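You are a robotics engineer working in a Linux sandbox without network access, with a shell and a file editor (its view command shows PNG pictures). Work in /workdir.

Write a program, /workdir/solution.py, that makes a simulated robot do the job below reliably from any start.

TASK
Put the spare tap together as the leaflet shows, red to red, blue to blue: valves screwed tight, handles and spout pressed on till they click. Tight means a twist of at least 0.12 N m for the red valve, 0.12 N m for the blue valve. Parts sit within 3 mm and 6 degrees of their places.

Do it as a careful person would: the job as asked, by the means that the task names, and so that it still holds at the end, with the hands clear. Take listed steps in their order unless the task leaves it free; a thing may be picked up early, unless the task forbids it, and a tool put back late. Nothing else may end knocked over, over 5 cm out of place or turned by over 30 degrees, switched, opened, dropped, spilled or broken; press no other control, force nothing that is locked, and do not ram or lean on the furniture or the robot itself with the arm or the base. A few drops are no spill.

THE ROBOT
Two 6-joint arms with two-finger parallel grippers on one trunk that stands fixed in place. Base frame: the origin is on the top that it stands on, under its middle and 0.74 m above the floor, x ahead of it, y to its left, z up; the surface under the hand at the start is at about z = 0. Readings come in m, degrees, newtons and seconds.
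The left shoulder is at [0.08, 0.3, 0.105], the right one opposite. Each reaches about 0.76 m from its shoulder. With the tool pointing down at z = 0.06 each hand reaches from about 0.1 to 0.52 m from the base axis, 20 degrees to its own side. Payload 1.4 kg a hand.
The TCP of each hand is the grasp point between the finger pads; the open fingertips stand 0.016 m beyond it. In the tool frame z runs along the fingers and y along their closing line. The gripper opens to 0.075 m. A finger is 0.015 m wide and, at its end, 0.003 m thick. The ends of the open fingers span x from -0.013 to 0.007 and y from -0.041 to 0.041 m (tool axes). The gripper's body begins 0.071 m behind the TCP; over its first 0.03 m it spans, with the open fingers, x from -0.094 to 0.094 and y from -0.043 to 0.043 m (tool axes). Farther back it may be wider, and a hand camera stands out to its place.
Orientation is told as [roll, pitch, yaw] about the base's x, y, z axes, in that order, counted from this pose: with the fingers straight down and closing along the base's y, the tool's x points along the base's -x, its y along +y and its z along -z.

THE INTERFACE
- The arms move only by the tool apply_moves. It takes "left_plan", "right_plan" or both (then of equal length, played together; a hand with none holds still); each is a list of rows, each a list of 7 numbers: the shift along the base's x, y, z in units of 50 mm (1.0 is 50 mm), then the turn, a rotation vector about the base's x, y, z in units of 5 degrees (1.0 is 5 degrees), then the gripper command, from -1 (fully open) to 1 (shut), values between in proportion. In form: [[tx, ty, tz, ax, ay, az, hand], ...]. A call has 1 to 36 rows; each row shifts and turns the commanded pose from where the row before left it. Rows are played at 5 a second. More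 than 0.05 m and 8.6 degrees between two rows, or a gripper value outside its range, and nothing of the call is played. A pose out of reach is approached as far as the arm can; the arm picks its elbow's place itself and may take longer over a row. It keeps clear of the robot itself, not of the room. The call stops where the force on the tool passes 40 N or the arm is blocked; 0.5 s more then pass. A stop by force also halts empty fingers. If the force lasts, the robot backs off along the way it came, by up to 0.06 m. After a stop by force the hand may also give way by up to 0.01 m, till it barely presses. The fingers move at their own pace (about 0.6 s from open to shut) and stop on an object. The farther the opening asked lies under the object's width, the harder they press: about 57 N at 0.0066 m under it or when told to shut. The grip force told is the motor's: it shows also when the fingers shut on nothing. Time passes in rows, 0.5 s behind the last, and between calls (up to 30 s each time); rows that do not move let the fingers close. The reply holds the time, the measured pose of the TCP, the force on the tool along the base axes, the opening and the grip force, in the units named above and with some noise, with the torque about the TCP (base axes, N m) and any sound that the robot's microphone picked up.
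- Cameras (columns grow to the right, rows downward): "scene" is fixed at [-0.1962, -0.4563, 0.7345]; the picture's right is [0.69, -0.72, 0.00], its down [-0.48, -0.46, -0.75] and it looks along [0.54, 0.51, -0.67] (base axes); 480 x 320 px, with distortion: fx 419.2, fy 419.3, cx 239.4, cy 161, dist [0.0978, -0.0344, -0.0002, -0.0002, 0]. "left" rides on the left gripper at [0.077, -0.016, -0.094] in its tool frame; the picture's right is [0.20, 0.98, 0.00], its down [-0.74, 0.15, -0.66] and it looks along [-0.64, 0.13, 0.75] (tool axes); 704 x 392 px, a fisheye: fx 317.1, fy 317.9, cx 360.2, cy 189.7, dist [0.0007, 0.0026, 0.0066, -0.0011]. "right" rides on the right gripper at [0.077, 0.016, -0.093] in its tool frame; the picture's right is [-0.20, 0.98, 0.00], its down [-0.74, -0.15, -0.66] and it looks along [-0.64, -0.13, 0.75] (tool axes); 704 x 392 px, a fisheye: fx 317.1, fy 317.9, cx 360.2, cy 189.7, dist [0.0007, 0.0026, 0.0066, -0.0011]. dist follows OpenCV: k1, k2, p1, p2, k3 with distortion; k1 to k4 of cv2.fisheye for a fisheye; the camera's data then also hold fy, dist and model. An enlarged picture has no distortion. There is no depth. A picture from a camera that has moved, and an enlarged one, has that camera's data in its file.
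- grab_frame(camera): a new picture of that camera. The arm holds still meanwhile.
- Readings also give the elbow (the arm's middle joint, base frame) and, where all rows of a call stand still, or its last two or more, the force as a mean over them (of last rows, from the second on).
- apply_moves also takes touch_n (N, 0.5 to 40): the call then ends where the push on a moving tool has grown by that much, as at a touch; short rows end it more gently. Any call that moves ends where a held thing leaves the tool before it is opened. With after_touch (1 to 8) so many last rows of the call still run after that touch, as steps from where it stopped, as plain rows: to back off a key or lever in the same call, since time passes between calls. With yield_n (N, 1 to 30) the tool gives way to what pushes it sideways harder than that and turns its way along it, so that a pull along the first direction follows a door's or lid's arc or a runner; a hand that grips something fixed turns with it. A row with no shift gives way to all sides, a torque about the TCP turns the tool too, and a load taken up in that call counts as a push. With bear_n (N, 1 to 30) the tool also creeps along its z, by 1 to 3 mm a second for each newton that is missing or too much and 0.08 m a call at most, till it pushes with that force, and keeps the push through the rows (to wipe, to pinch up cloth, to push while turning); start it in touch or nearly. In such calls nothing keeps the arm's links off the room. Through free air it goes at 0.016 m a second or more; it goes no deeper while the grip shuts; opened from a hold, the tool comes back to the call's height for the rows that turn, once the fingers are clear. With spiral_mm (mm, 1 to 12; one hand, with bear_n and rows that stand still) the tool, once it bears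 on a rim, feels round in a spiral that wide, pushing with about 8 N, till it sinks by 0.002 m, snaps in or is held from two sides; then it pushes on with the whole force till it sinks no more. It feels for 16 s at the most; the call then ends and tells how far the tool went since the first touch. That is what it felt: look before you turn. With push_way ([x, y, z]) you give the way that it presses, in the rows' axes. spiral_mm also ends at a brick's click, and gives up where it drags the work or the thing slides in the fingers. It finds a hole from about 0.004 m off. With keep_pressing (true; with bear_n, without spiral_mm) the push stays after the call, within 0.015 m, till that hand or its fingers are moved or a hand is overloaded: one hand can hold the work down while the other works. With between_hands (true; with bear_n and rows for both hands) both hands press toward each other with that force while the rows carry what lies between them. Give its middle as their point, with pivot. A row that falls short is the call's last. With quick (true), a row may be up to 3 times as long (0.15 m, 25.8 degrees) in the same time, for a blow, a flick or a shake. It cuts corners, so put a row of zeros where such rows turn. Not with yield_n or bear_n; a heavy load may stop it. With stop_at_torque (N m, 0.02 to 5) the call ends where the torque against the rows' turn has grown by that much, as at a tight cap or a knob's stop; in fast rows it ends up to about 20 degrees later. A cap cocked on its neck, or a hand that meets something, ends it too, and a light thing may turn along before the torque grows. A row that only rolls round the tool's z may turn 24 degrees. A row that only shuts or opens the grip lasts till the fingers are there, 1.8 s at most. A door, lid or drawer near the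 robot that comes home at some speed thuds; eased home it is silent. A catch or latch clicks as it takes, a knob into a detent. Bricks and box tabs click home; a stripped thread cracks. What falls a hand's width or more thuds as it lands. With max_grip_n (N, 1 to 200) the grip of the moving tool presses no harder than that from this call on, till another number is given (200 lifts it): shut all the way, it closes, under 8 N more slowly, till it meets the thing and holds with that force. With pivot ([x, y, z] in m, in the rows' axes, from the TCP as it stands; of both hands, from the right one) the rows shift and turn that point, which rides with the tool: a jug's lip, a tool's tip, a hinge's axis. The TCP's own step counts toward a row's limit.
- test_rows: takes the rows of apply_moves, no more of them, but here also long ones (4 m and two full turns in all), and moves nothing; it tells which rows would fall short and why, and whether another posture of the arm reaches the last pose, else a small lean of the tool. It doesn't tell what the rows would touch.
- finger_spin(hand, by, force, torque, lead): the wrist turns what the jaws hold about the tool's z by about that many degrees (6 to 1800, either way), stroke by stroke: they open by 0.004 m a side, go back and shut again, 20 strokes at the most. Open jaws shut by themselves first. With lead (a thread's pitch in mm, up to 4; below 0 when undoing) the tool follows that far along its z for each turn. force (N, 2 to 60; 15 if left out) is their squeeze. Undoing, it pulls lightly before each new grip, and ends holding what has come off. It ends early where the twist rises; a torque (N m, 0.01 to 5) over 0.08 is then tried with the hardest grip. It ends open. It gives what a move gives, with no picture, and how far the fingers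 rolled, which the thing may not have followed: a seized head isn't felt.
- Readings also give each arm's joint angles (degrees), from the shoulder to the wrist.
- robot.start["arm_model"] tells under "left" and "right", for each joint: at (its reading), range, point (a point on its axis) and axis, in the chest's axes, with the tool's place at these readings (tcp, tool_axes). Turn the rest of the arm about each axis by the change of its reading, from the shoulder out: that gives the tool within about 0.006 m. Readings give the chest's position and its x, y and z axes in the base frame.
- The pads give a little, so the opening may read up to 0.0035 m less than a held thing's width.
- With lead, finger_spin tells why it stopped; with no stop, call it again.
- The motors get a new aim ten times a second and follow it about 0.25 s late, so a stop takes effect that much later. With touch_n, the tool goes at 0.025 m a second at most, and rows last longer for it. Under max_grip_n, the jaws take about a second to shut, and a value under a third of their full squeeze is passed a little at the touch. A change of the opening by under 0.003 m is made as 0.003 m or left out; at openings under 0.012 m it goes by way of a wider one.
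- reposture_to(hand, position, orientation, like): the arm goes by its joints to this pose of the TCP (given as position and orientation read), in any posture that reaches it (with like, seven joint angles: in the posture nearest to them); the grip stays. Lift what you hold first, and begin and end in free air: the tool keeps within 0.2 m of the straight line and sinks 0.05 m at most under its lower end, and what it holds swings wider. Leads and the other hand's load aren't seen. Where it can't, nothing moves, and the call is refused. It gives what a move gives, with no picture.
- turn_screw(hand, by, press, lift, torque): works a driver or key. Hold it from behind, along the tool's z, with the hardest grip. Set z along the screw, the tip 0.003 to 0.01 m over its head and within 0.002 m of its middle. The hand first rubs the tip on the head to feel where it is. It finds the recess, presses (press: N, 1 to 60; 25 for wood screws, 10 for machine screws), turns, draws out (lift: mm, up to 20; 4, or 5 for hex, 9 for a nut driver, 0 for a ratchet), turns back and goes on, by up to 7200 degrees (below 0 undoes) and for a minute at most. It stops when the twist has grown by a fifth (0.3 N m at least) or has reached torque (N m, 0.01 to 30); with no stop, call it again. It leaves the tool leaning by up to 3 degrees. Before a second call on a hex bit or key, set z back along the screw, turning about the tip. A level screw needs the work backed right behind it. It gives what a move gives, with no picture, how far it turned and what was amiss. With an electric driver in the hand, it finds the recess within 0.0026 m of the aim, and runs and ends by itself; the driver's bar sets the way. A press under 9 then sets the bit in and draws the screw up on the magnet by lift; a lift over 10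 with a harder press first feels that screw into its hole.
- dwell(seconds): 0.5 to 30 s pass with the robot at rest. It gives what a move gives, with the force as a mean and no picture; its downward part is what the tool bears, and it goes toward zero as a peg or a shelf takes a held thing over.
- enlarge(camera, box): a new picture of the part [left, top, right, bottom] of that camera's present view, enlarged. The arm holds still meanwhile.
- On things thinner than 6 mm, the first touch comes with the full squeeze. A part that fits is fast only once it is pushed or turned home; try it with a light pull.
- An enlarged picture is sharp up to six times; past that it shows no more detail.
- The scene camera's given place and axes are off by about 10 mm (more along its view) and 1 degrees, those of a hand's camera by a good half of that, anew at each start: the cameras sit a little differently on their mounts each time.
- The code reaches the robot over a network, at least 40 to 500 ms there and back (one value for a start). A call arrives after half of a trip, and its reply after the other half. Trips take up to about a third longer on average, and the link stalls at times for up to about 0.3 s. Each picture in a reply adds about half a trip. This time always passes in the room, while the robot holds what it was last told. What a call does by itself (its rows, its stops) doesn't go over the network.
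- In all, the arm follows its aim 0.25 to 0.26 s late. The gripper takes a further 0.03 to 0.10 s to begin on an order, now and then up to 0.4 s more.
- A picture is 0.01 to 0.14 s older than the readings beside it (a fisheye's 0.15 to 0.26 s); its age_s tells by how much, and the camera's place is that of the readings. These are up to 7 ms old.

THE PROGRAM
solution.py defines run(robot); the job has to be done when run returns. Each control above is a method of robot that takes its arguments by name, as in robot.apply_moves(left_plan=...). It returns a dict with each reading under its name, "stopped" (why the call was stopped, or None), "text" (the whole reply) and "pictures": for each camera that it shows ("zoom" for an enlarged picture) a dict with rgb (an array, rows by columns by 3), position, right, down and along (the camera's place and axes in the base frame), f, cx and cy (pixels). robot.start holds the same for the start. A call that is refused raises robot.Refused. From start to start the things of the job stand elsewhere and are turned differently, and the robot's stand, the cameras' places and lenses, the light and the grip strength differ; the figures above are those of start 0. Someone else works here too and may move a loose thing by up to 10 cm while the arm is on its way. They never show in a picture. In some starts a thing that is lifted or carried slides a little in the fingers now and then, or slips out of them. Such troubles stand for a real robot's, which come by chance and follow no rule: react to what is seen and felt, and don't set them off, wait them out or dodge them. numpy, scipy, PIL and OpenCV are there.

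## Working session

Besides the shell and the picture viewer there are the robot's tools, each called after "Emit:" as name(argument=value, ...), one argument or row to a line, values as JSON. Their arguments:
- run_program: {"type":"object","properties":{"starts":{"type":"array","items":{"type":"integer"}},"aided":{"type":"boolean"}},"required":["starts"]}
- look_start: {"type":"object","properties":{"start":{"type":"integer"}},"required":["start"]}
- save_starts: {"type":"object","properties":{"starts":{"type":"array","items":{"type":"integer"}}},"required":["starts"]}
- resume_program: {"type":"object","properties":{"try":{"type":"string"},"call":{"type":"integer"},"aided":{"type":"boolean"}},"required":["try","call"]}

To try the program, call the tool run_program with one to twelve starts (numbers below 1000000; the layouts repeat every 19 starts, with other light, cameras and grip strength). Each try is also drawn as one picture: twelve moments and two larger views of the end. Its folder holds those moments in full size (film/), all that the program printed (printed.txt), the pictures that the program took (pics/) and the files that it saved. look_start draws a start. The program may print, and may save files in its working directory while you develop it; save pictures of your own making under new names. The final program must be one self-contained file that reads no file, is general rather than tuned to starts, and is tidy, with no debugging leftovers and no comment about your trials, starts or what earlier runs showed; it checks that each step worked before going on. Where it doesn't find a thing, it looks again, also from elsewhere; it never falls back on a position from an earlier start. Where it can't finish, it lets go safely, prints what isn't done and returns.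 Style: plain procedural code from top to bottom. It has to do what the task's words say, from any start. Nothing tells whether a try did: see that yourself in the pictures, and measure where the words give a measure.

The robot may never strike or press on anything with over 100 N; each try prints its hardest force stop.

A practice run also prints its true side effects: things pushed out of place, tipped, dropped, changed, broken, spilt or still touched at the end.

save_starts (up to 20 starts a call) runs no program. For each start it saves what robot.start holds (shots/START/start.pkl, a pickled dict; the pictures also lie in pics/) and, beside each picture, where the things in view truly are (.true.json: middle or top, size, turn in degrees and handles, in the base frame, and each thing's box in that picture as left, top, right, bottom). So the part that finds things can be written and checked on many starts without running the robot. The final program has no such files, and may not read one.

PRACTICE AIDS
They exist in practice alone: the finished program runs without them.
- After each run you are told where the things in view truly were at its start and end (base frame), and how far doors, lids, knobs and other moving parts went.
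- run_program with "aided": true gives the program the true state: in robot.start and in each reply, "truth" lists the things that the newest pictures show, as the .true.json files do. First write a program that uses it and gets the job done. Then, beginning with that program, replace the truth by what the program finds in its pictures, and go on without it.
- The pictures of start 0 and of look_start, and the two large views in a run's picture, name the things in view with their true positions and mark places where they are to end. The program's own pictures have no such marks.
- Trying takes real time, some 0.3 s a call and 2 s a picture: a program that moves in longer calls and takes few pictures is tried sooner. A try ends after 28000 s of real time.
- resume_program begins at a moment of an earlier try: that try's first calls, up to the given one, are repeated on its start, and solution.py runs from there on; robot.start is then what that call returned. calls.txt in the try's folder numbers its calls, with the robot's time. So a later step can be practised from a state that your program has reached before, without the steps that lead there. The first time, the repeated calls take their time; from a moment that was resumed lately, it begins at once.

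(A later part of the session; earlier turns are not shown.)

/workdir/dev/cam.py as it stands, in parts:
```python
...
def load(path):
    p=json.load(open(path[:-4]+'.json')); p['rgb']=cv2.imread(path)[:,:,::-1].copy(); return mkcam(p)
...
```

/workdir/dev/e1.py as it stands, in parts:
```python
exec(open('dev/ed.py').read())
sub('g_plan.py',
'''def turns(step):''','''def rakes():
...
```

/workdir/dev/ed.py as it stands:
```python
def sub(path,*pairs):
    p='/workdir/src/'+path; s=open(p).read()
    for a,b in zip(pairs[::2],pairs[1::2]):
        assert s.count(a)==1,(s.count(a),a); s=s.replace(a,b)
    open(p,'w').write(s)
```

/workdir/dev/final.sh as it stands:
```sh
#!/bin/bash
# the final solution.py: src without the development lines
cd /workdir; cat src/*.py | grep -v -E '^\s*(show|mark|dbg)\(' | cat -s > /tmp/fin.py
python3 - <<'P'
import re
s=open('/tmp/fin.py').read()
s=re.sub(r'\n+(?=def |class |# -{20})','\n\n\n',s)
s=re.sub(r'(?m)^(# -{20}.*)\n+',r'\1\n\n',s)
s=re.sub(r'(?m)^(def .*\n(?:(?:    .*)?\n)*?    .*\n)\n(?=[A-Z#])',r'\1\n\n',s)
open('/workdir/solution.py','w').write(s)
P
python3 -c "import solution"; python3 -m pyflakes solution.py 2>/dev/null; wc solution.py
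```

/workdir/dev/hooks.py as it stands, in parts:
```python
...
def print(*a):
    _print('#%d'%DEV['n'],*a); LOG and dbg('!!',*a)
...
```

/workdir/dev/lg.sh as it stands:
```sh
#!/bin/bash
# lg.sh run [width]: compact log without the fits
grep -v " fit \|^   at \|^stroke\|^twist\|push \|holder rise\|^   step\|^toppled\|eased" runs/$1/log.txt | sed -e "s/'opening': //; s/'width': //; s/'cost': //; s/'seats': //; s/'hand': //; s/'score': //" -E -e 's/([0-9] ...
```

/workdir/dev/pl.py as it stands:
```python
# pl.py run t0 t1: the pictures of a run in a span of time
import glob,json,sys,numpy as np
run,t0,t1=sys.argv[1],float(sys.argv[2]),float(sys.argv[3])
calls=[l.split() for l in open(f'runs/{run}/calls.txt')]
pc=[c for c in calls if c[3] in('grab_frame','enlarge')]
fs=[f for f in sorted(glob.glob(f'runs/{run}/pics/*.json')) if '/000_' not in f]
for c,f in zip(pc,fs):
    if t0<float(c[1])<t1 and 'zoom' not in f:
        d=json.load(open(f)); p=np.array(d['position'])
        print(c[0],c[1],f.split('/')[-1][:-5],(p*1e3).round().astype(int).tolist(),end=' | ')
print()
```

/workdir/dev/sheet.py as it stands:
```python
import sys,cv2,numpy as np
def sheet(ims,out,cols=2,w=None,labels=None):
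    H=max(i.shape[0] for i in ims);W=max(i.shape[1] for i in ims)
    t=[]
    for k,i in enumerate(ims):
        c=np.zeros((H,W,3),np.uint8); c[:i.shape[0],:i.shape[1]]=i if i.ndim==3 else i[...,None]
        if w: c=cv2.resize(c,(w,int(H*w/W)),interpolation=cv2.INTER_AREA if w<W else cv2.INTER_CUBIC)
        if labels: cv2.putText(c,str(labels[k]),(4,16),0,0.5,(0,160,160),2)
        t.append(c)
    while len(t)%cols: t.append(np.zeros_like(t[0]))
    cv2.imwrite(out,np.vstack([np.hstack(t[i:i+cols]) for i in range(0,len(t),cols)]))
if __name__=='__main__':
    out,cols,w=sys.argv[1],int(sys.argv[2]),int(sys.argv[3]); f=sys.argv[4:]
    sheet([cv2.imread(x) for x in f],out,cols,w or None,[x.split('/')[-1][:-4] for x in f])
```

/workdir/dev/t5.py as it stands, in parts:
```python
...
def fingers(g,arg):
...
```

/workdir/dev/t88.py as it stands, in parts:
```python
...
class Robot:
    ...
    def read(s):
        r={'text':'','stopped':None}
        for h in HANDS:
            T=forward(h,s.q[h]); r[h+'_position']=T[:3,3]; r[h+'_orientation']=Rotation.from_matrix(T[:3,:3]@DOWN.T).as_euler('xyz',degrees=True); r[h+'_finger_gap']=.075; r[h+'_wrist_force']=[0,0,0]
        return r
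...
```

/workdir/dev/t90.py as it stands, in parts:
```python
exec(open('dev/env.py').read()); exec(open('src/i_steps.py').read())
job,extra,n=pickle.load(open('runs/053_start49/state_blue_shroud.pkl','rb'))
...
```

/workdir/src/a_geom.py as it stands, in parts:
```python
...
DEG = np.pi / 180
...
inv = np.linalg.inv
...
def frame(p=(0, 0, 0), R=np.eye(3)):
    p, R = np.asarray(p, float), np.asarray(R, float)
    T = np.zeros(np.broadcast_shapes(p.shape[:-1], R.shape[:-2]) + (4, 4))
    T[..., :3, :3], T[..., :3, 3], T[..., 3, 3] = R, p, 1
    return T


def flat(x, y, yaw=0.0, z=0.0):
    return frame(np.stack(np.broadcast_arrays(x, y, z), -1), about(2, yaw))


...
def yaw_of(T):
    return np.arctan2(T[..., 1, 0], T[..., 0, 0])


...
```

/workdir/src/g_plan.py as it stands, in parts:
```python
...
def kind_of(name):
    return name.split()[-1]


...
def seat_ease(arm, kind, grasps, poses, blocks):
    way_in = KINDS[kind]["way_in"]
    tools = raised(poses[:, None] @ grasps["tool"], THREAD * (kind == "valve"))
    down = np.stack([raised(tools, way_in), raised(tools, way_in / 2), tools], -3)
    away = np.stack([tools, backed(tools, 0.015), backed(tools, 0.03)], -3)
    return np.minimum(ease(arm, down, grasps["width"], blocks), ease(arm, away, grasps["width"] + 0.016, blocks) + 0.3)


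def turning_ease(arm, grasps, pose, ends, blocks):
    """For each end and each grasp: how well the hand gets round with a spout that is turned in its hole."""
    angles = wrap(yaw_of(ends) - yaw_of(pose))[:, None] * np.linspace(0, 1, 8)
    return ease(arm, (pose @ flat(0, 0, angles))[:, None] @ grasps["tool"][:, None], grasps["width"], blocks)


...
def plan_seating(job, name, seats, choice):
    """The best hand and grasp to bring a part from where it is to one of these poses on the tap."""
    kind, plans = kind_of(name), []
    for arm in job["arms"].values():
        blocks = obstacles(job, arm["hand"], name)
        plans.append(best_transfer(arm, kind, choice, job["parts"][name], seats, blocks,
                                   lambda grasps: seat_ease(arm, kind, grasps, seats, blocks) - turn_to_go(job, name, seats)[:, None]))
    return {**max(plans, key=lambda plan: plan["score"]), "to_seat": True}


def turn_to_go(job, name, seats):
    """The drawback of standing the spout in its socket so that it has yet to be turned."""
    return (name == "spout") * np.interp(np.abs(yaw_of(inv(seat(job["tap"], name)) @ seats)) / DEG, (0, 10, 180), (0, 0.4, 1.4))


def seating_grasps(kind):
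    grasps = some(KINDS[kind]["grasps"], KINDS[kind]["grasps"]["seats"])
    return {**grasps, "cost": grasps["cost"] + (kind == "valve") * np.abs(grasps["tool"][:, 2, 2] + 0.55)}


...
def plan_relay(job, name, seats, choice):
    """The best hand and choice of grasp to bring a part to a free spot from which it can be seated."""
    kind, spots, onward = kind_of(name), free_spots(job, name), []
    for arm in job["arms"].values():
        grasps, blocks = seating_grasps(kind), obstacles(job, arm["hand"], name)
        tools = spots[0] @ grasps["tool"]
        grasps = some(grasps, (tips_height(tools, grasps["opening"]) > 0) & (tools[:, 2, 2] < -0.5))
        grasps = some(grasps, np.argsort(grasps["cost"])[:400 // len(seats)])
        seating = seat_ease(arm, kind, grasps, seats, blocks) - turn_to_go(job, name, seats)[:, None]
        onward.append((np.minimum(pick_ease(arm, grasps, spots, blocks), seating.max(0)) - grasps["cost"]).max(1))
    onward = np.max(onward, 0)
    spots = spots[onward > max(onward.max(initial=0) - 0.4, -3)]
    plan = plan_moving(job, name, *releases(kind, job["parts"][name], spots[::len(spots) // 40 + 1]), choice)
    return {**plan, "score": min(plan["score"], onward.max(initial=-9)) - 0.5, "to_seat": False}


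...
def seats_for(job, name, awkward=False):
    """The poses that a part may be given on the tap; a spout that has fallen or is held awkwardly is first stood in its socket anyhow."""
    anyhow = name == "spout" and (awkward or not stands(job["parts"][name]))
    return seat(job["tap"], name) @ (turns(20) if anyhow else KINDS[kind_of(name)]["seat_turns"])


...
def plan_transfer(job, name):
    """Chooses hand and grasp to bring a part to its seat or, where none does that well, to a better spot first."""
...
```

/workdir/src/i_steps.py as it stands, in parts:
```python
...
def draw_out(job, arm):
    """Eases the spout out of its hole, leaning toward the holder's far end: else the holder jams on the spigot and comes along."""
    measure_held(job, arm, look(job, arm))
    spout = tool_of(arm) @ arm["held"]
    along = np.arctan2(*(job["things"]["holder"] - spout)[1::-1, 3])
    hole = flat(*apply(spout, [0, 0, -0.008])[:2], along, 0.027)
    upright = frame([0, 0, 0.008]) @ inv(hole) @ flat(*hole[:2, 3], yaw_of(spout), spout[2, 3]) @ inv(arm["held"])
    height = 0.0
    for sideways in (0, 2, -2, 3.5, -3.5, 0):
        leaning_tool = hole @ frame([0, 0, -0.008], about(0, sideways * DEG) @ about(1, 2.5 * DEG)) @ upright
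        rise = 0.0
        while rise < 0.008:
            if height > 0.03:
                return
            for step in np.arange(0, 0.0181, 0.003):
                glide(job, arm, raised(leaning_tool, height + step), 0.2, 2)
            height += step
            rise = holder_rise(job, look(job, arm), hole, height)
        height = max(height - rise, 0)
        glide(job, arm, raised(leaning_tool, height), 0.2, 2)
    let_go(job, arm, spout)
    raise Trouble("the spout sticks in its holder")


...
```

```bash
cd /workdir; cat > /tmp/e.py <<'P'
exec(open('dev/ed.py').read())
sub('g_plan.py', '''def turning_ease(arm''', '''def seating_prospect(job, arm, name, grasps, seats, blocks):
    """For each seat and each grasp: how well a part will go on, though a spout may come to sit some degrees turned in the fingers."""
    spins = (-5, 5) if name == "spout" and len(seats) == 1 else (0,)
    eases = [seat_ease(arm, kind_of(name), grasps, seats @ flat(0, 0, spin * DEG), blocks) for spin in spins]
    return np.min(eases, 0) - turn_to_go(job, name, seats)[:, None]


def turning_ease(arm''',
'lambda grasps: seat_ease(arm, kind, grasps, seats, blocks) - turn_to_go(job, name, seats)[:, None]))',
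'lambda grasps: seating_prospect(job, arm, name, grasps, seats, blocks)))',
'seating = seat_ease(arm, kind, grasps, seats, blocks) - turn_to_go(job, name, seats)[:, None]',
'seating = seating_prospect(job, arm, name, grasps, seats, blocks)')
sub('i_steps.py', '''    upright = frame([0, 0, 0.008]) @ inv(hole) @ flat(*hole[:2, 3], yaw_of(spout), spout[2, 3]) @ inv(arm["held"])
''', '''    job["parts"]["spout"] = flat(*hole[:2, 3], yaw_of(spout), spout[2, 3])
    upright = frame([0, 0, 0.008]) @ inv(hole) @ job["parts"]["spout"] @ inv(arm["held"])
''')
P
cat > dev/t93.py <<'P'
import sys,glob
SRC=sys.argv[1]
for f in sorted(glob.glob(SRC+'/*.py'))+['/workdir/dev/util.py']: exec(compile(open(f).read(),f,'exec'))
for f in sorted(glob.glob('runs/05[368]_start*/state_spout.pkl')+glob.glob('runs/045_start*/state_spout.pkl')):
    job,extra,n=pickle.load(open(f,'rb'))
    job.setdefault('fallen',set()); job.setdefault('doubts',[])
    for a in job['arms'].values(): a.setdefault('failed',[])
    t=time.process_time(); p=plan_transfer(job,'spout'); s=int(f.split('start')[1].split('/')[0])
    print(s%19,s,round(p['score'],2),p.get('hand'),p['to_seat'],'%.1fs'%(time.process_time()-t),flush=True)
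P
python3 /tmp/e.py; (python3 dev/t93.py src > /tmp/new.txt &  python3 dev/t93.py dev/src_ctx16 > /tmp/old.txt; wait); paste /tmp/old.txt /tmp/new.txt | sort -n
P=runs/057_start74/pics; sed -n 159,180p runs/057_start74/calls.txt | tr '\n' '|'; python3 dev/pl.py 057_start74 415 470;  python3 dev/sheet.py v/a.jpg 3 460 $P/190_right.png $P/191_zoom.png $P/194_right.png $P/195_zoom.png $P/198_right.png $P/199_zoom.png
```

```text
0 57 1.8 right True 0.1s	0 57 1.68 right True 0.1s
1 58 1.92 right True 0.1s	1 58 1.66 left True 0.2s
2 59 0.35 right False 1.2s	2 59 -0.12 left False 1.4s
4 42 1.42 right False 1.6s	4 42 1.38 right False 1.8s
4 61 1.42 right False 1.6s	4 61 1.38 right False 1.7s
5 43 1.92 right True 0.1s	5 43 1.79 right True 0.1s
5 62 1.92 right True 0.1s	5 62 1.79 right True 0.1s
6 44 1.67 left True 0.1s	6 44 1.11 left True 0.1s
6 63 0.76 right False 1.7s	6 63 0.59 right False 1.8s
7 45 1.92 right True 0.1s	7 45 1.87 right True 0.1s
7 64 1.92 right True 0.1s	7 64 1.88 right True 0.1s
8 46 1.64 right True 0.1s	8 46 1.64 right True 0.1s
9 47 0.78 right False 1.9s	9 47 0.78 right False 2.0s
9 66 0.79 right False 1.9s	9 66 0.79 right False 2.1s
10 48 1.88 left True 0.1s	10 48 1.84 left True 0.1s
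11 49 1.92 left True 0.1s	11 49 1.89 left True 0.2s
11 68 1.92 left True 0.1s	11 68 1.89 left True 0.2s
12 50 1.6 left True 0.1s	12 50 1.3 right False 1.4s
13 51 1.92 right True 0.1s	13 51 1.92 right True 0.2s
14 52 1.18 right False 1.2s	14 52 1.11 right False 1.3s
14 71 1.23 right False 1.3s	14 71 1.12 right False 1.2s
15 53 1.91 left True 0.1s	15 53 1.91 left True 0.2s
16 54 1.91 left True 0.1s	16 54 1.82 left True 0.1s
17 55 1.82 left True 0.1s	17 55 1.8 left True 0.2s
17 74 1.81 left True 0.1s	17 74 1.8 left True 0.1s
18 56 1.92 right True 0.1s	18 56 1.73 right True 0.1s
159 352.8 s grab_frame|160 355.1 s enlarge|161 358.2 s apply_moves|162 360.1 s apply_moves|163 360.3 s grab_frame|164 361.4 s enlarge|165 363.7 s apply_moves|166 365.0 s apply_moves|167 365.3 s grab_frame|168 366.4 s enlarge|169 368.7 s apply_moves|170 370.1 s apply_moves|171 371.4 s apply_moves|172 372.8 s apply_moves|173 373.8 s apply_moves|174 375.1 s apply_moves|175 376.9 s apply_moves|176 381.1 s apply_moves|177 389.0 s apply_moves|178 390.9 s apply_moves|179 391.2 s grab_frame|180 399.1 s apply_moves|192 422.9 226_right [239, -410, 392] | 194 431.0 228_right [315, -192, 464] | 196 433.8 231_right [180, -113, 440] | 198 436.9 233_right [242, -225, 458] | 200 441.4 235_right [186, -454, 445] | 202 444.4 237_right [251, -366, 420] | 204 453.1 239_right [279, -240, 199] | 208 460.4 244_right [272, -234, 177] | 211 464.1 247_right [271, -222, 156] | 
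```

View /workdir/v/a.jpg

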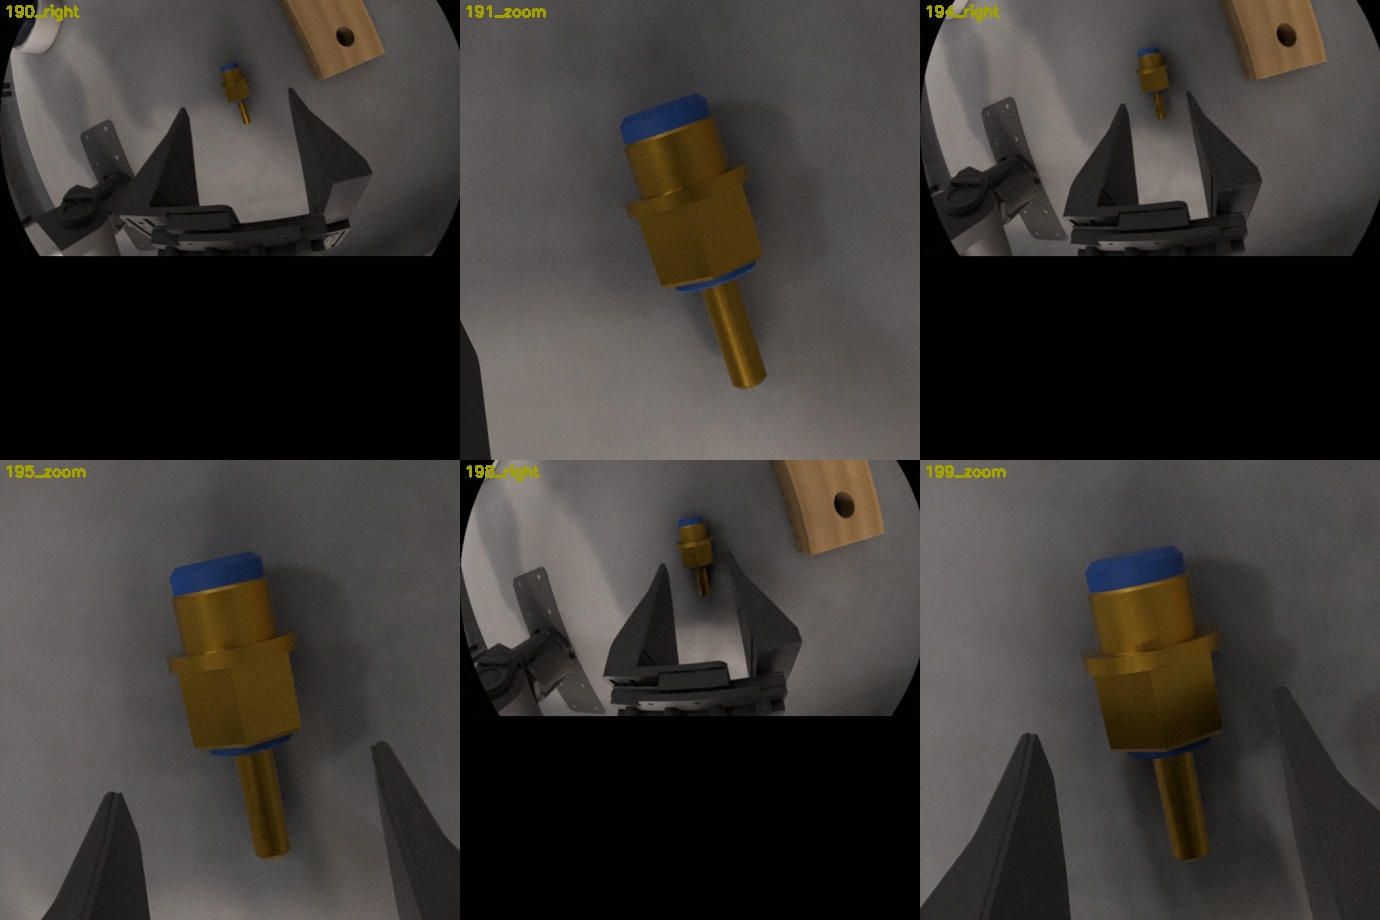

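```bash
cd /workdir; bash dev/lg.sh 056_start59 160 | grep -A22 "mark spout"; cat > dev/t94.py <<'P'
import sys,glob
for f in sorted(glob.glob(sys.argv[1]+'/*.py'))+['/workdir/dev/util.py']: exec(compile(open(f).read(),f,'exec'))
for f in sys.argv[2:]:
    job,extra,n=pickle.load(open(f'runs/{f}/state_spout.pkl','rb'))
    T=job['parts']['spout']; seats=seats_for(job,'spout')
    print(f,T[:3,3],yaw_of(T)/DEG,'tap',job['tap'][:3,3])
    for step in range(3):
        d=plan_seating(job,'spout',seats,seating_grasps('spout')); p=plan_transfer(job,'spout')
        print('  direct',round(d['score'],2),d.get('hand'),'chosen',round(p['score'],2),p['hand'],p['to_seat'],round(yaw_of(p['end'])/DEG),p['tool'][:3,2],p['tool'][:3,3]*1e3,round(p['cost'],2))
        if p['to_seat']: break
        job['parts']['spout']=p['end']
P
python3 dev/t94.py dev/src_ctx16 056_start59 056_start50 056_start63 058_start66; echo; python3 dev/t94.py src 056_start59 056_start50 056_start63 058_start66
```

```text
== mark spout call 388 t 759.8
holder flat/toppled 0.69 0.0
in socket? 0.0
score 0.35
spout {0.04, 0.01, 1.15, False, 0.35, 'right', 'to_seat': False} [-0.87 0. -0.5 ] [0.33 0.08 0.03]
gap 0.01 0.01 [-0.2 0.1 -0.1]
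holder flat/toppled 0.57 0.0
in socket? 0.51
score 0.90
spout {0.04, 0.01, 0.31, True, 0.90, 'left', 'to_seat': True} [ 0.42 0. -0.91] [0.3 0.28 0.08]
gap 0.01 0.01 [0.3 0.2 0.3]
== mark over_spout call 448 t 865.0
miss [-2.81 -0.07 9.96 -0.48 0.06 -0.45]
miss [ 2.12 -0.68 0.1 0.3 1.89 0.14]
miss [-2.67 -1.17 -1.32 0.64 -1.63 0.18]
miss [-0.94 -0.28 -0.67 0.73 -1.25 0.14]
miss [-0.15 0.01 -0.41 0.67 -1.39 0.11]
== mark lined_spout call 464 t 879.4
 #465 left {'bear_n': 4} F [0.3, 3.8, 7.2] gap 0.01 | 
 sunk [-0.09 3.04 2.27 -0.35 -1.44 0.23]
 #470 left {} F [0.3, 6.3, 14.1] gap 0.01 | heard: snap
== mark on_spout call 473 t 895.4
seat spout [-1.02 0.31 -0.03 -1.24 0.78 1.09]
056_start59 [0.32 0.08 0.03] -172.4628250081269 tap [0.3  0.28 0.  ]
  direct -6.88 right chosen 0.35 right False 148 [ 0.22 -0.84 -0.5 ] [-2.69 10.04 61.  ] 1.15
  direct 0.91 left chosen 0.91 left True -180 [-0.    0.42 -0.91] [-0.    2.36 39.41] 0.31
056_start50 [ 0.38 -0.05  0.03] 179.936915784801 tap [0.3  0.18 0.  ]
  direct 1.6 left chosen 1.6 left True -180 [ 0.12  0.32 -0.94] [ 0.93  2.57 54.19] 0.08

056_start59 [0.32 0.08 0.03] -172.4628250081269 tap [0.3  0.28 0.  ]
  direct -6.88 right chosen -0.12 left False 158 [ 0.17  0.3  -0.94] [ 1.37  2.37 54.19] 0.08
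  direct 0.33 left chosen 0.33 left True -180 [-0.    0.34 -0.94] [-0.    2.73 39.19] 0.78
056_start50 [ 0.38 -0.05  0.03] 179.936915784801 tap [0.3  0.18 0.  ]
  direct -0.7 left chosen 1.3 right False 170 [ 0.12 -0.32 -0.94] [ 0.93 -2.57 54.19] 0.08
  direct 1.64 left chosen 1.64 left True -180 [ 0.06  0.34 -0.94] [ 0.47  2.69 54.19] 0.12Traceback (most recent call last):
  File "/workdir/dev/t94.py", line 4, in <module>
    job,extra,n=pickle.load(open(f'runs/{f}/state_spout.pkl','rb'))
                            ~~~~^^^^^^^^^^^^^^^^^^^^^^^^^^^^^^^^^^
FileNotFoundError: [Errno 2] No such file or directory: 'runs/056_start63/state_spout.pkl'
Traceback (most recent call last):
  File "/workdir/dev/t94.py", line 4, in <module>
    job,extra,n=pickle.load(open(f'runs/{f}/state_spout.pkl','rb'))
                            ~~~~^^^^^^^^^^^^^^^^^^^^^^^^^^^^^^^^^^
FileNotFoundError: [Errno 2] No such file or directory: 'runs/056_start63/state_spout.pkl'
```

```bash
cd /workdir; cat > /tmp/e.py <<'P'
exec(open('dev/ed.py').read())
sub('g_plan.py', '''    """For each seat and each grasp: how well a part will go on, though a spout may come to sit some degrees turned in the fingers."""
    spins = (-5, 5) if name == "spout" and len(seats) == 1 else (0,)
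    eases = [seat_ease(arm, kind_of(name), grasps, seats @ flat(0, 0, spin * DEG), blocks) for spin in spins]
    return np.min(eases, 0) - turn_to_go(job, name, seats)[:, None]
''','''    """For each seat and each grasp: how well a part will go on; less where a spout that sits slightly turned in the fingers wouldn't."""
    spins = (0, -5, 5) if name == "spout" and len(seats) == 1 else (0,)
    eases = [seat_ease(arm, kind_of(name), grasps, seats @ flat(0, 0, spin * DEG), blocks) for spin in spins]
    return eases[0] - 0.7 * (np.min(eases, 0) < -3) - turn_to_go(job, name, seats)[:, None]
''')
P
python3 /tmp/e.py; python3 dev/t94.py src 056_start59 056_start50 053_start63 058_start66 058_start71; cat > dev/t95.py <<'P'
import sys,glob
for f in sorted(glob.glob(sys.argv[1]+'/*.py'))+['/workdir/dev/util.py']: exec(compile(open(f).read(),f,'exec'))
for f in sys.argv[2:]:
    job,extra,n=pickle.load(open(f'runs/{f}/state_spout.pkl','rb'))
    T=job['parts']['spout']; seats=seats_for(job,'spout')
    for dw in (-9,-6,-3,0,3,6):
        job['parts']['spout']=T@flat(0,0,dw*DEG)
        d=plan_seating(job,'spout',seats,seating_grasps('spout')); p=plan_transfer(job,'spout')
        print(f,dw,'direct',round(d['score'],2),d.get('hand'),'chosen',round(p['score'],2),p['hand'],p['to_seat'],p['tool'][:3,2])
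P
python3 dev/t95.py dev/src_ctx16 058_start66; python3 dev/t95.py src 058_start66
```

```text
056_start59 [0.32 0.08 0.03] -172.4628250081269 tap [0.3  0.28 0.  ]
  direct -7.44 right chosen 0.21 left False 158 [ 0.17  0.3  -0.94] [ 1.37  2.37 54.19] 0.08
  direct 0.5 left chosen 0.5 left True -180 [-0.    0.34 -0.94] [-0.    2.73 39.19] 0.78
056_start50 [ 0.38 -0.05  0.03] 179.936915784801 tap [0.3  0.18 0.  ]
  direct 1.04 left chosen 1.04 left True -180 [ 0.12  0.32 -0.94] [ 0.93  2.57 54.19] 0.08
053_start63 [ 0.23 -0.12  0.03] 87.44539128573028 tap [0.23 0.14 0.  ]
  direct -7.48 right chosen 0.59 right False 127 [ 0.3   0.17 -0.94] [ 2.37  1.37 54.19] 0.58
  direct 1.74 left chosen 1.74 left True -178 [ 0.06  0.34 -0.94] [ 0.47  2.69 54.19] 0.12
058_start66 [ 0.19 -0.02  0.03] -153.83439547363787 tap [0.23 0.19 0.  ]
  direct 0.49 left chosen 0.79 right False 156 [ 0.26 -0.22 -0.94] [ 2.09 -1.76 54.19] 0.41
  direct 1.68 left chosen 1.68 left True -178 [ 0.17  0.3  -0.94] [ 1.37  2.37 54.19] 0.08
058_start71 [0.35 0.   0.03] -167.33117377260896 tap [0.3  0.18 0.  ]
  direct -1.72 left chosen 1.12 right False 163 [ 0.17 -0.3  -0.94] [ 1.37 -2.37 54.19] 0.08
  direct 1.75 left chosen 1.75 left True -179 [ 0.06  0.34 -0.94] [ 0.47  2.69 54.19] 0.12
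058_start66 -9 direct 0.99 right chosen 0.99 right True [ 0.41 -0.49 -0.77]
058_start66 -6 direct 0.87 right chosen 0.87 right True [ 0.41 -0.49 -0.77]
058_start66 -3 direct 0.76 right chosen 0.76 right True [ 0.41 -0.49 -0.77]
058_start66 0 direct 0.49 left chosen 0.79 right False [ 0.26 -0.22 -0.94]
058_start66 3 direct 0.49 left chosen 0.56 right False [ 0.3  -0.17 -0.94]
058_start66 6 direct 0.49 left chosen 0.59 right False [ 0.15 -0.09 -0.98]
058_start66 -9 direct 0.49 left chosen 0.89 right False [ 0.32 -0.27 -0.91]
058_start66 -6 direct 0.49 left chosen 0.75 right False [ 0.3  -0.17 -0.94]
058_start66 -3 direct 0.49 left chosen 0.71 right False [ 0.15 -0.09 -0.98]
058_start66 0 direct 0.49 left chosen 0.79 right False [ 0.26 -0.22 -0.94]
058_start66 3 direct 0.49 left chosen 0.56 right False [ 0.3  -0.17 -0.94]
058_start66 6 direct 0.49 left chosen 0.59 right False [ 0.15 -0.09 -0.98]
```

```bash
cd /workdir; bash dev/final.sh; python3 dev/unused.py; diff dev/best_057.py solution.py; cp solution.py dev/cand_059.py
```

```text
  2773  18337 134885 solution.py
unused top ['run']
dups []
1397a1398,1404
> def seating_prospect(job, arm, name, grasps, seats, blocks):
>     """For each seat and each grasp: how well a part will go on; less where a spout that sits slightly turned in the fingers wouldn't."""
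>     spins = (0, -5, 5) if name == "spout" and len(seats) == 1 else (0,)
>     eases = [seat_ease(arm, kind_of(name), grasps, seats @ flat(0, 0, spin * DEG), blocks) for spin in spins]
>     return eases[0] - 0.7 * (np.min(eases, 0) < -3) - turn_to_go(job, name, seats)[:, None]
> 
> 
1430c1437
<                                    lambda grasps: seat_ease(arm, kind, grasps, seats, blocks) - turn_to_go(job, name, seats)[:, None]))
---
>                                    lambda grasps: seating_prospect(job, arm, name, grasps, seats, blocks)))
1471c1478
<         seating = seat_ease(arm, kind, grasps, seats, blocks) - turn_to_go(job, name, seats)[:, None]
---
>         seating = seating_prospect(job, arm, name, grasps, seats, blocks)
2095,2099c2102,2109
<     """A picture of a part at a point from close by, taken by the hand that sees it better."""
<     distance = 0.28 if name == "spout" else 0.2 - 0.02 * (point[2] > 0.06)
<     views = {hand: viewpoint(job["arms"][hand], point, distance, obstacles(job, hand), unlike) for hand in HANDS}
<     hand = max(HANDS, key=lambda hand: views[hand][1])
<     if views[hand][1] < -4:
---
>     """A picture of a part at a point from as close by as there is room, taken by the hand that sees it better."""
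>     nearest = 0.28 if name == "spout" else 0.2 - 0.02 * (point[2] > 0.06)
>     for distance in nearest + np.array([0, -0.02, 0.04, 0.08]):
>         views = {hand: viewpoint(job["arms"][hand], point, distance, obstacles(job, hand), unlike) for hand in HANDS}
>         hand = max(HANDS, key=lambda hand: views[hand][1])
>         if views[hand][1] > -4:
>             break
>     else:
2306c2316,2317
<     upright = frame([0, 0, 0.008]) @ inv(hole) @ flat(*hole[:2, 3], yaw_of(spout), spout[2, 3]) @ inv(arm["held"])
---
>     job["parts"]["spout"] = flat(*hole[:2, 3], yaw_of(spout), spout[2, 3])
>     upright = frame([0, 0, 0.008]) @ inv(hole) @ job["parts"]["spout"] @ inv(arm["held"])
2565,2566c2576,2580
<         seats = seats_for(job, name, attempt > 0 or arm["held"][2, 2] > -0.82)
<         score = seat_ease(arm, kind, as_held(arm), seats, obstacles(job, arm["hand"], name))[:, 0]
---
>         for awkward in (attempt > 0 or arm["held"][2, 2] > -0.82, True):
>             seats = seats_for(job, name, awkward)
>             score = seat_ease(arm, kind, as_held(arm), seats, obstacles(job, arm["hand"], name))[:, 0]
>             if score.max() > -3:
>                 break
```

Emit:
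run_program(
  starts=[76,77,78,98,80,81,82,83,84,85],
  aided=false,
)

```text
start 76: the program ran to its end; ended at 841 s after 471 calls; force stops 0; side effects: none; picture: runs/059_start76/film.png
truly, at the start (base frame, m): valve shroud middle [0.446, 0.367, 0.014], turned -143.0 degrees; valve shroud middle [0.411, 0.191, 0.014], turned 81.0 degrees; red valve middle [0.221, -0.228, 0.013], turned -122.0 degrees; red cross handle middle [0.32, 0.27, 0.014], turned 7.0 degrees; blue valve middle [0.437, -0.203, 0.011], turned 145.0 degrees; blue cross handle middle [0.306, 0.413, 0.014], turned 96.0 degrees; swan spout middle [0.289, -0.157, 0.089], turned -84.0 degrees; valve holder middle [0.352, -0.221, 0.014], turned -80.0 degrees; tap leaflet middle [0.578, 0.098, 0.133], turned -91.0 degrees; filter spout middle [0.387, 0.548, 0.085], turned -30.0 degrees; hose connector middle [0.32, 0.58, 0.036], turned -90.0 degrees; spout holder middle [0.36, 0.58, 0.013], turned -90.0 degrees; flow knob middle [0.23, 0.58, 0.011], turned -90.0 degrees; filter housing middle [0.425, 0.685, 0.051], turned -90.0 degrees; filter housing middle [0.33, 0.685, 0.051], turned -90.0 degrees; filter housing middle [0.235, 0.685, 0.051], turned -90.0 degrees
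truly, at the end (base frame, m): valve shroud middle [0.29, 0.003, 0.09], turned -157.0 degrees; valve shroud middle [0.29, 0.157, 0.09], turned 113.0 degrees; red cross handle middle [0.29, 0.158, 0.12], turned 1.0 degrees; blue cross handle middle [0.29, 0.002, 0.12], turned 0.0 degrees; swan spout middle [0.241, 0.08, 0.145], turned -90.0 degrees; filter spout middle [0.387, 0.548, 0.085], turned -30.0 degrees; hose connector middle [0.32, 0.58, 0.036], turned -90.0 degrees; flow knob middle [0.23, 0.58, 0.011], turned -90.0 degrees; spout holder middle [0.36, 0.58, 0.013], turned -90.0 degrees; valve holder middle [0.353, -0.221, 0.014], turned -80.0 degrees; filter housing middle [0.235, 0.685, 0.051], turned -90.0 degrees; filter housing middle [0.33, 0.685, 0.051], turned -90.0 degrees; filter housing middle [0.425, 0.685, 0.051], turned -90.0 degrees
the tap is put together

start 77: the program ran to its end; ended at 1253 s after 595 calls; force stops 0; side effects: none; picture: runs/059_start77/film.png
truly, at the start (base frame, m): valve shroud middle [0.142, 0.243, 0.014], turned -32.0 degrees; valve shroud middle [0.229, 0.424, 0.014], turned 11.0 degrees; red valve middle [0.389, -0.229, 0.013], turned 84.0 degrees; red cross handle middle [0.071, 0.148, 0.014], turned -144.0 degrees; blue valve middle [0.228, -0.217, 0.011], turned -5.0 degrees; blue cross handle middle [0.3, 0.31, 0.014], turned -42.0 degrees; swan spout middle [0.234, -0.157, 0.089], turned -88.0 degrees; valve holder middle [0.293, -0.225, 0.014], turned -84.0 degrees; filter spout middle [0.337, 0.498, 0.085], turned -30.0 degrees; spout holder middle [0.31, 0.53, 0.013], turned -90.0 degrees; hose connector middle [0.27, 0.53, 0.036], turned -90.0 degrees; tap leaflet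 middle [0.539, 0.025, 0.133], turned -90.0 degrees; flow knob middle [0.18, 0.53, 0.011], turned -90.0 degrees; filter housing middle [0.375, 0.635, 0.051], turned -90.0 degrees; filter housing middle [0.28, 0.635, 0.051], turned -90.0 degrees; filter housing middle [0.185, 0.635, 0.051], turned -90.0 degrees
truly, at the end (base frame, m): valve shroud middle [0.24, -0.048, 0.09], turned 1.0 degrees; valve shroud middle [0.24, 0.108, 0.09], turned -62.0 degrees; red cross handle middle [0.24, 0.108, 0.12], turned -180.0 degrees; blue cross handle middle [0.24, -0.048, 0.12], turned 180.0 degrees; swan spout middle [0.191, 0.029, 0.145], turned -89.0 degrees; filter spout middle [0.337, 0.498, 0.085], turned -30.0 degrees; hose connector middle [0.27, 0.53, 0.036], turned -90.0 degrees; spout holder middle [0.31, 0.53, 0.013], turned -90.0 degrees; flow knob middle [0.18, 0.53, 0.011], turned -90.0 degrees; valve holder middle [0.293, -0.224, 0.014], turned -84.0 degrees; filter housing middle [0.28, 0.635, 0.051], turned -90.0 degrees; filter housing middle [0.185, 0.635, 0.051], turned -90.0 degrees; filter housing middle [0.375, 0.635, 0.051], turned -90.0 degrees
blue shroud: the left arm was stopped on its way: stopped in row 6 (left hand): the held thing left the tool; the commanded pose is now the measured one
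the tap is put together

start 78: the program ran to its end; ended at 1077 s after 496 calls; force stops 0; side effects: none; picture: runs/059_start78/film.png
truly, at the start (base frame, m): valve shroud middle [0.375, 0.337, 0.014], turned -39.0 degrees; valve shroud middle [0.325, 0.504, 0.014], turned 102.0 degrees; red valve middle [0.414, 0.195, 0.013], turned 89.0 degrees; red cross handle middle [0.415, 0.526, 0.014], turned 137.0 degrees; blue valve middle [0.224, 0.302, 0.011], turned 145.0 degrees; blue cross handle middle [0.109, 0.44, 0.014], turned -137.0 degrees; swan spout middle [0.267, 0.066, 0.089], turned -82.0 degrees; flow knob middle [0.23, 0.78, 0.011], turned -90.0 degrees; hose connector middle [0.32, 0.78, 0.036], turned -90.0 degrees; filter spout middle [0.387, 0.748, 0.085], turned -30.0 degrees; valve holder middle [0.333, 0.005, 0.014], turned -78.0 degrees; spout holder middle [0.36, 0.78, 0.013], turned -90.0 degrees; filter housing middle [0.235, 0.885, 0.051], turned -90.0 degrees; filter housing middle [0.33, 0.885, 0.051], turned -90.0 degrees; filter housing middle [0.425, 0.885, 0.051], turned -90.0 degrees
truly, at the end (base frame, m): valve shroud middle [0.29, 0.201, 0.09], turned -38.0 degrees; valve shroud middle [0.29, 0.359, 0.09], turned -3.0 degrees; red cross handle middle [0.29, 0.358, 0.12], turned 89.0 degrees; blue cross handle middle [0.29, 0.202, 0.12], turned 180.0 degrees; swan spout middle [0.241, 0.28, 0.145], turned -89.0 degrees
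the tap is put together

start 98: the program ran to its end; ended at 1192 s after 591 calls; force stops 0; side effects: none; picture: runs/059_start98/film.png
truly, at the start (base frame, m): valve shroud middle [0.192, 0.127, 0.014], turned 67.0 degrees; valve shroud middle [0.111, -0.036, 0.014], turned 20.0 degrees; red valve middle [0.187, -0.737, 0.011], turned -68.0 degrees; red cross handle middle [0.1, 0.119, 0.014], turned -46.0 degrees; blue valve middle [0.421, -0.242, 0.013], turned -97.0 degrees; blue cross handle middle [0.355, 0.08, 0.014], turned -10.0 degrees; swan spout middle [0.291, -0.357, 0.025], turned -34.0 degrees; filter spout middle [0.387, 0.348, 0.085], turned -30.0 degrees; hose connector middle [0.32, 0.38, 0.036], turned -90.0 degrees; spout holder middle [0.36, 0.38, 0.013], turned -90.0 degrees; valve holder middle [0.236, -0.415, 0.1], turned 10.0 degrees; flow knob middle [0.23, 0.38, 0.011], turned -90.0 degrees; tap leaflet middle [0.574, -0.103, 0.133], turned -90.0 degrees; filter housing middle [0.425, 0.485, 0.051], turned -90.0 degrees; filter housing middle [0.33, 0.485, 0.051], turned -90.0 degrees; filter housing middle [0.235, 0.485, 0.051], turned -90.0 degrees
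truly, at the end (base frame, m): valve shroud middle [0.29, -0.199, 0.09], turned 9.0 degrees; valve shroud middle [0.289, -0.043, 0.09], turned -83.0 degrees; red cross handle middle [0.29, -0.042, 0.12], turned -90.0 degrees; blue cross handle middle [0.29, -0.198, 0.12], turned 0.0 degrees; swan spout middle [0.241, -0.12, 0.145], turned -90.0 degrees; valve holder middle [0.216, -0.429, 0.1], turned 18.0 degrees; filter housing middle [0.235, 0.485, 0.051], turned -90.0 degrees; hose connector middle [0.32, 0.38, 0.036], turned -90.0 degrees; filter housing middle [0.33, 0.485, 0.051], turned -90.0 degrees; flow knob middle [0.23, 0.38, 0.011], turned -90.0 degrees; spout holder middle [0.36, 0.38, 0.013], turned -90.0 degrees; filter housing middle [0.425, 0.485, 0.051], turned -90.0 degrees
red valve: the right arm was stopped on its way: stopped in row 12 (right hand): the held thing left the tool; the commanded pose is now the measured one
the tap is put together

start 80: the program ran to its end; ended at 1163 s after 600 calls; force stops 0; side effects: none; picture: runs/059_start80/film.png
truly, at the start (base frame, m): valve shroud middle [0.385, 0.437, 0.014], turned -57.0 degrees; valve shroud middle [0.426, 0.365, 0.014], turned 159.0 degrees; red valve middle [0.434, 0.037, 0.013], turned 160.0 degrees; red cross handle middle [0.2, 0.346, 0.014], turned -91.0 degrees; blue valve middle [0.352, 0.108, 0.013], turned -168.0 degrees; blue cross handle middle [0.303, 0.326, 0.014], turned -104.0 degrees; swan spout middle [0.316, -0.108, 0.089], turned -65.0 degrees; valve holder middle [0.397, -0.148, 0.014], turned -61.0 degrees; tap leaflet middle [0.606, 0.065, 0.133], turned -91.0 degrees; filter spout middle [0.387, 0.598, 0.085], turned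 -30.0 degrees; hose connector middle [0.32, 0.63, 0.036], turned -90.0 degrees; spout holder middle [0.36, 0.63, 0.013], turned -90.0 degrees; flow knob middle [0.23, 0.63, 0.011], turned -90.0 degrees; filter housing middle [0.425, 0.735, 0.051], turned -90.0 degrees; filter housing middle [0.33, 0.735, 0.051], turned -90.0 degrees
truly, at the end (base frame, m): valve shroud middle [0.289, 0.052, 0.09], turned -118.0 degrees; valve shroud middle [0.29, 0.208, 0.09], turned 158.0 degrees; red cross handle middle [0.29, 0.208, 0.12], turned -90.0 degrees; blue cross handle middle [0.29, 0.052, 0.12], turned -180.0 degrees; swan spout middle [0.241, 0.13, 0.145], turned -90.0 degrees; filter spout middle [0.387, 0.598, 0.085], turned -30.0 degrees; hose connector middle [0.32, 0.63, 0.036], turned -90.0 degrees; flow knob middle [0.23, 0.63, 0.011], turned -90.0 degrees; spout holder middle [0.36, 0.63, 0.013], turned -90.0 degrees; valve holder middle [0.396, -0.148, 0.014], turned -61.0 degrees; filter housing middle [0.235, 0.735, 0.051], turned -90.0 degrees; filter housing middle [0.33, 0.735, 0.051], turned -90.0 degrees
blue valve: the right arm was stopped on its way: stopped in row 6 (right hand): the held thing left the tool; the commanded pose is now the measured one
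blue valve: the blue valve isn't where it was
the tap is put together

start 81: the program ran to its end; ended at 1126 s after 556 calls; force stops 0; side effects: none; picture: runs/059_start81/film.png
truly, at the start (base frame, m): valve shroud middle [0.336, 0.282, 0.014], turned -16.0 degrees; valve shroud middle [0.172, 0.022, 0.014], turned -85.0 degrees; red valve middle [0.442, -0.315, 0.013], turned 172.0 degrees; red cross handle middle [0.419, 0.223, 0.014], turned -49.0 degrees; blue valve middle [0.27, -0.12, 0.013], turned -57.0 degrees; blue cross handle middle [0.43, 0.084, 0.014], turned -32.0 degrees; swan spout middle [0.218, -0.215, 0.089], turned -87.0 degrees; valve holder middle [0.279, -0.282, 0.014], turned -82.0 degrees; filter spout middle [0.387, 0.498, 0.085], turned -30.0 degrees; hose connector middle [0.32, 0.53, 0.036], turned -90.0 degrees; spout holder middle [0.36, 0.53, 0.013], turned -90.0 degrees; tap leaflet middle [0.601, 0.113, 0.133], turned -92.0 degrees; flow knob middle [0.23, 0.53, 0.011], turned -90.0 degrees; filter housing middle [0.425, 0.635, 0.051], turned -90.0 degrees; filter housing middle [0.33, 0.635, 0.051], turned -90.0 degrees; filter housing middle [0.235, 0.635, 0.051], turned -90.0 degrees
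truly, at the end (base frame, m): valve shroud middle [0.291, -0.048, 0.09], turned 45.0 degrees; valve shroud middle [0.291, 0.108, 0.09], turned -115.0 degrees; red cross handle middle [0.29, 0.108, 0.12], turned -180.0 degrees; blue cross handle middle [0.29, -0.048, 0.12], turned 0.0 degrees; swan spout middle [0.241, 0.031, 0.145], turned -91.0 degrees; filter spout middle [0.387, 0.498, 0.085], turned -30.0 degrees; hose connector middle [0.32, 0.53, 0.036], turned -90.0 degrees; valve holder middle [0.28, -0.283, 0.014], turned -82.0 degrees; flow knob middle [0.23, 0.53, 0.011], turned -90.0 degrees; filter housing middle [0.235, 0.635, 0.051], turned -90.0 degrees; spout holder middle [0.36, 0.53, 0.013], turned -90.0 degrees; filter housing middle [0.33, 0.635, 0.051], turned -90.0 degrees; filter housing middle [0.425, 0.635, 0.051], turned -90.0 degrees
the tap is put together

start 82: the program ran to its end; ended at 1219 s after 528 calls; force stops 0; side effects: none; picture: runs/059_start82/film.png
truly, at the start (base frame, m): valve shroud middle [0.263, 0.348, 0.014], turned -27.0 degrees; valve shroud middle [0.11, 0.446, 0.014], turned 125.0 degrees; red valve middle [0.16, -0.214, 0.013], turned 73.0 degrees; red cross handle middle [0.343, 0.241, 0.014], turned 26.0 degrees; blue valve middle [0.399, -0.21, 0.013], turned 164.0 degrees; blue cross handle middle [0.353, 0.114, 0.014], turned 30.0 degrees; swan spout middle [0.175, -0.112, 0.089], turned -101.0 degrees; valve holder middle [0.217, -0.191, 0.014], turned -97.0 degrees; tap leaflet middle [0.564, 0.097, 0.133], turned -90.0 degrees; filter spout middle [0.337, 0.598, 0.085], turned -30.0 degrees; spout holder middle [0.31, 0.63, 0.013], turned -90.0 degrees; hose connector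 middle [0.27, 0.63, 0.036], turned -90.0 degrees; flow knob middle [0.18, 0.63, 0.011], turned -90.0 degrees; filter housing middle [0.375, 0.735, 0.051], turned -90.0 degrees
truly, at the end (base frame, m): valve shroud middle [0.24, 0.208, 0.09], turned -25.0 degrees; valve shroud middle [0.24, 0.052, 0.09], turned 126.0 degrees; red cross handle middle [0.24, 0.208, 0.12], turned 1.0 degrees; blue cross handle middle [0.24, 0.052, 0.12], turned 0.0 degrees; swan spout middle [0.191, 0.13, 0.145], turned -90.0 degrees; filter spout middle [0.337, 0.598, 0.085], turned -30.0 degrees; hose connector middle [0.27, 0.63, 0.036], turned -90.0 degrees; valve holder middle [0.214, -0.189, 0.014], turned -97.0 degrees; spout holder middle [0.31, 0.63, 0.013], turned -90.0 degrees; flow knob middle [0.18, 0.63, 0.011], turned -90.0 degrees; filter housing middle [0.28, 0.735, 0.051], turned -90.0 degrees; filter housing middle [0.375, 0.735, 0.051], turned -90.0 degrees
blue handle: the blue handle isn't where it was
the tap is put together

start 83: the program ran to its end; ended at 959 s after 464 calls; force stops 0; side effects: none; picture: runs/059_start83/film.png
truly, at the start (base frame, m): valve shroud middle [0.154, 0.21, 0.014], turned -95.0 degrees; valve shroud middle [0.222, 0.313, 0.014], turned 171.0 degrees; red valve middle [0.229, -0.169, 0.013], turned -93.0 degrees; red cross handle middle [0.564, 0.314, 0.014], turned 150.0 degrees; blue valve middle [0.209, -0.047, 0.011], turned 172.0 degrees; blue cross handle middle [0.383, -0.042, 0.014], turned 135.0 degrees; swan spout middle [0.368, -0.153, 0.089], turned -97.0 degrees; valve holder middle [0.415, -0.23, 0.014], turned -93.0 degrees; filter spout middle [0.387, 0.448, 0.085], turned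 -30.0 degrees; spout holder middle [0.36, 0.48, 0.013], turned -90.0 degrees; hose connector middle [0.32, 0.48, 0.036], turned -90.0 degrees; flow knob middle [0.23, 0.48, 0.011], turned -90.0 degrees; filter housing middle [0.425, 0.585, 0.051], turned -90.0 degrees; filter housing middle [0.33, 0.585, 0.051], turned -90.0 degrees; tap leaflet middle [0.583, -0.019, 0.133], turned -92.0 degrees; filter housing middle [0.235, 0.585, 0.051], turned -90.0 degrees
truly, at the end (base frame, m): valve shroud middle [0.291, 0.058, 0.09], turned -65.0 degrees; valve shroud middle [0.291, -0.098, 0.09], turned -38.0 degrees; red cross handle middle [0.29, 0.058, 0.12], turned 0.0 degrees; blue cross handle middle [0.29, -0.098, 0.12], turned -180.0 degrees; swan spout middle [0.241, -0.02, 0.145], turned -90.0 degrees; filter spout middle [0.387, 0.448, 0.085], turned -30.0 degrees; hose connector middle [0.32, 0.48, 0.036], turned -90.0 degrees; flow knob middle [0.23, 0.48, 0.011], turned -90.0 degrees; filter housing middle [0.235, 0.585, 0.051], turned -90.0 degrees; filter housing middle [0.33, 0.585, 0.051], turned -90.0 degrees; spout holder middle [0.36, 0.48, 0.013], turned -90.0 degrees; filter housing middle [0.425, 0.585, 0.051], turned -90.0 degrees; valve holder middle [0.415, -0.23, 0.014], turned -94.0 degrees
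the tap is put together

start 84: the program ran to its end; ended at 879 s after 484 calls; force stops 0; side effects: none; picture: runs/059_start84/film.png
truly, at the start (base frame, m): valve shroud middle [0.396, -0.043, 0.014], turned 158.0 degrees; valve shroud middle [0.397, 0.107, 0.014], turned 74.0 degrees; red valve middle [0.367, -0.193, 0.013], turned -130.0 degrees; red cross handle middle [0.112, 0.112, 0.014], turned 128.0 degrees; blue valve middle [0.435, -0.228, 0.013], turned 168.0 degrees; blue cross handle middle [0.206, -0.002, 0.014], turned -107.0 degrees; swan spout middle [0.263, -0.351, 0.089], turned -80.0 degrees; filter spout middle [0.387, 0.348, 0.085], turned -30.0 degrees; valve holder middle [0.331, -0.41, 0.014], turned -76.0 degrees; hose connector middle [0.32, 0.38, 0.036], turned -90.0 degrees; spout holder middle [0.36, 0.38, 0.013], turned -90.0 degrees; flow knob middle [0.23, 0.38, 0.011], turned -90.0 degrees; tap leaflet middle [0.6, -0.105, 0.133], turned -88.0 degrees; filter housing middle [0.425, 0.485, 0.051], turned -90.0 degrees; filter housing middle [0.33, 0.485, 0.051], turned -90.0 degrees; filter housing middle [0.235, 0.485, 0.051], turned -90.0 degrees
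truly, at the end (base frame, m): valve shroud middle [0.29, -0.199, 0.09], turned 143.0 degrees; valve shroud middle [0.291, -0.042, 0.09], turned 88.0 degrees; red cross handle middle [0.29, -0.042, 0.12], turned 180.0 degrees; blue cross handle middle [0.29, -0.198, 0.12], turned -180.0 degrees; swan spout middle [0.241, -0.12, 0.145], turned -90.0 degrees; valve holder middle [0.33, -0.41, 0.014], turned -76.0 degrees; spout holder middle [0.36, 0.38, 0.013], turned -90.0 degrees
the tap is put together

start 85: the program ran to its end; ended at 1516 s after 627 calls; force stops 3, the hardest at 45 N; side effects: none; picture: runs/059_start85/film.png
truly, at the start (base frame, m): valve shroud middle [0.127, 0.172, 0.014], turned -59.0 degrees; valve shroud middle [0.24, 0.461, 0.014], turned -158.0 degrees; red valve middle [0.399, 0.042, 0.013], turned 109.0 degrees; red cross handle middle [0.37, 0.281, 0.014], turned -6.0 degrees; blue valve middle [0.339, -0.241, 0.013], turned 152.0 degrees; blue cross handle middle [0.364, 0.174, 0.014], turned 99.0 degrees; swan spout middle [0.148, -0.049, 0.089], turned -65.0 degrees; tap leaflet middle [0.548, 0.18, 0.133], turned -90.0 degrees; valve holder middle [0.228, -0.088, 0.014], turned -61.0 degrees; filter spout middle [0.337, 0.648, 0.085], turned -30.0 degrees; spout holder middle [0.31, 0.68, 0.013], turned -90.0 degrees; hose connector middle [0.27, 0.68, 0.036], turned -90.0 degrees
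truly, at the end (base frame, m): valve shroud middle [0.239, 0.258, 0.09], turned -57.0 degrees; valve shroud middle [0.24, 0.103, 0.09], turned 124.0 degrees; red valve middle [0.24, 0.258, 0.091], turned 120.0 degrees; red cross handle middle [0.37, 0.281, 0.014], turned -6.0 degrees; blue valve middle [0.24, 0.102, 0.091], turned -41.0 degrees; blue cross handle middle [0.364, 0.174, 0.014], turned 99.0 degrees; swan spout middle [0.148, -0.049, 0.089], turned -65.0 degrees; filter spout middle [0.337, 0.648, 0.085], turned -30.0 degrees; hose connector middle [0.27, 0.68, 0.036], turned -90.0 degrees; tap leaflet middle [0.548, 0.18, 0.133], turned -90.0 degrees; spout holder middle [0.31, 0.68, 0.013], turned -90.0 degrees; valve holder middle [0.228, -0.088, 0.014], turned -61.0 degrees
blue shroud: it doesn't sit right yet
blue shroud: it doesn't sit right yet
blue shroud: the left arm was stopped on its way: stopped in row 3 (left hand): the force on the tool passed its limit at 45 N (the readings are from after the stop); the commanded pose is now the measured one
blue shroud: the left arm was stopped on its way: stopped in row 9 (left hand): the force on the tool passed its limit at 43 N (the readings are from after the stop); the commanded pose is now the measured one
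blue shroud: the left arm was stopped on its way: stopped in row 5 (left hand): the held thing left the tool; the commanded pose is now the measured one
blue shroud: no hand can get at the blue shroud
blue shroud: no hand can get at the blue shroud
blue shroud: no camera gets near enough
blue shroud: no hand can get at the blue shroud
blue shroud: no hand can get at the blue shroud
blue shroud: no hand can get at the blue shroud
blue shroud: no camera gets near enough
blue shroud: no camera gets near enough
blue shroud: the blue shroud is nowhere to be seen
not done: blue shroud, red handle, blue handle, spout
```

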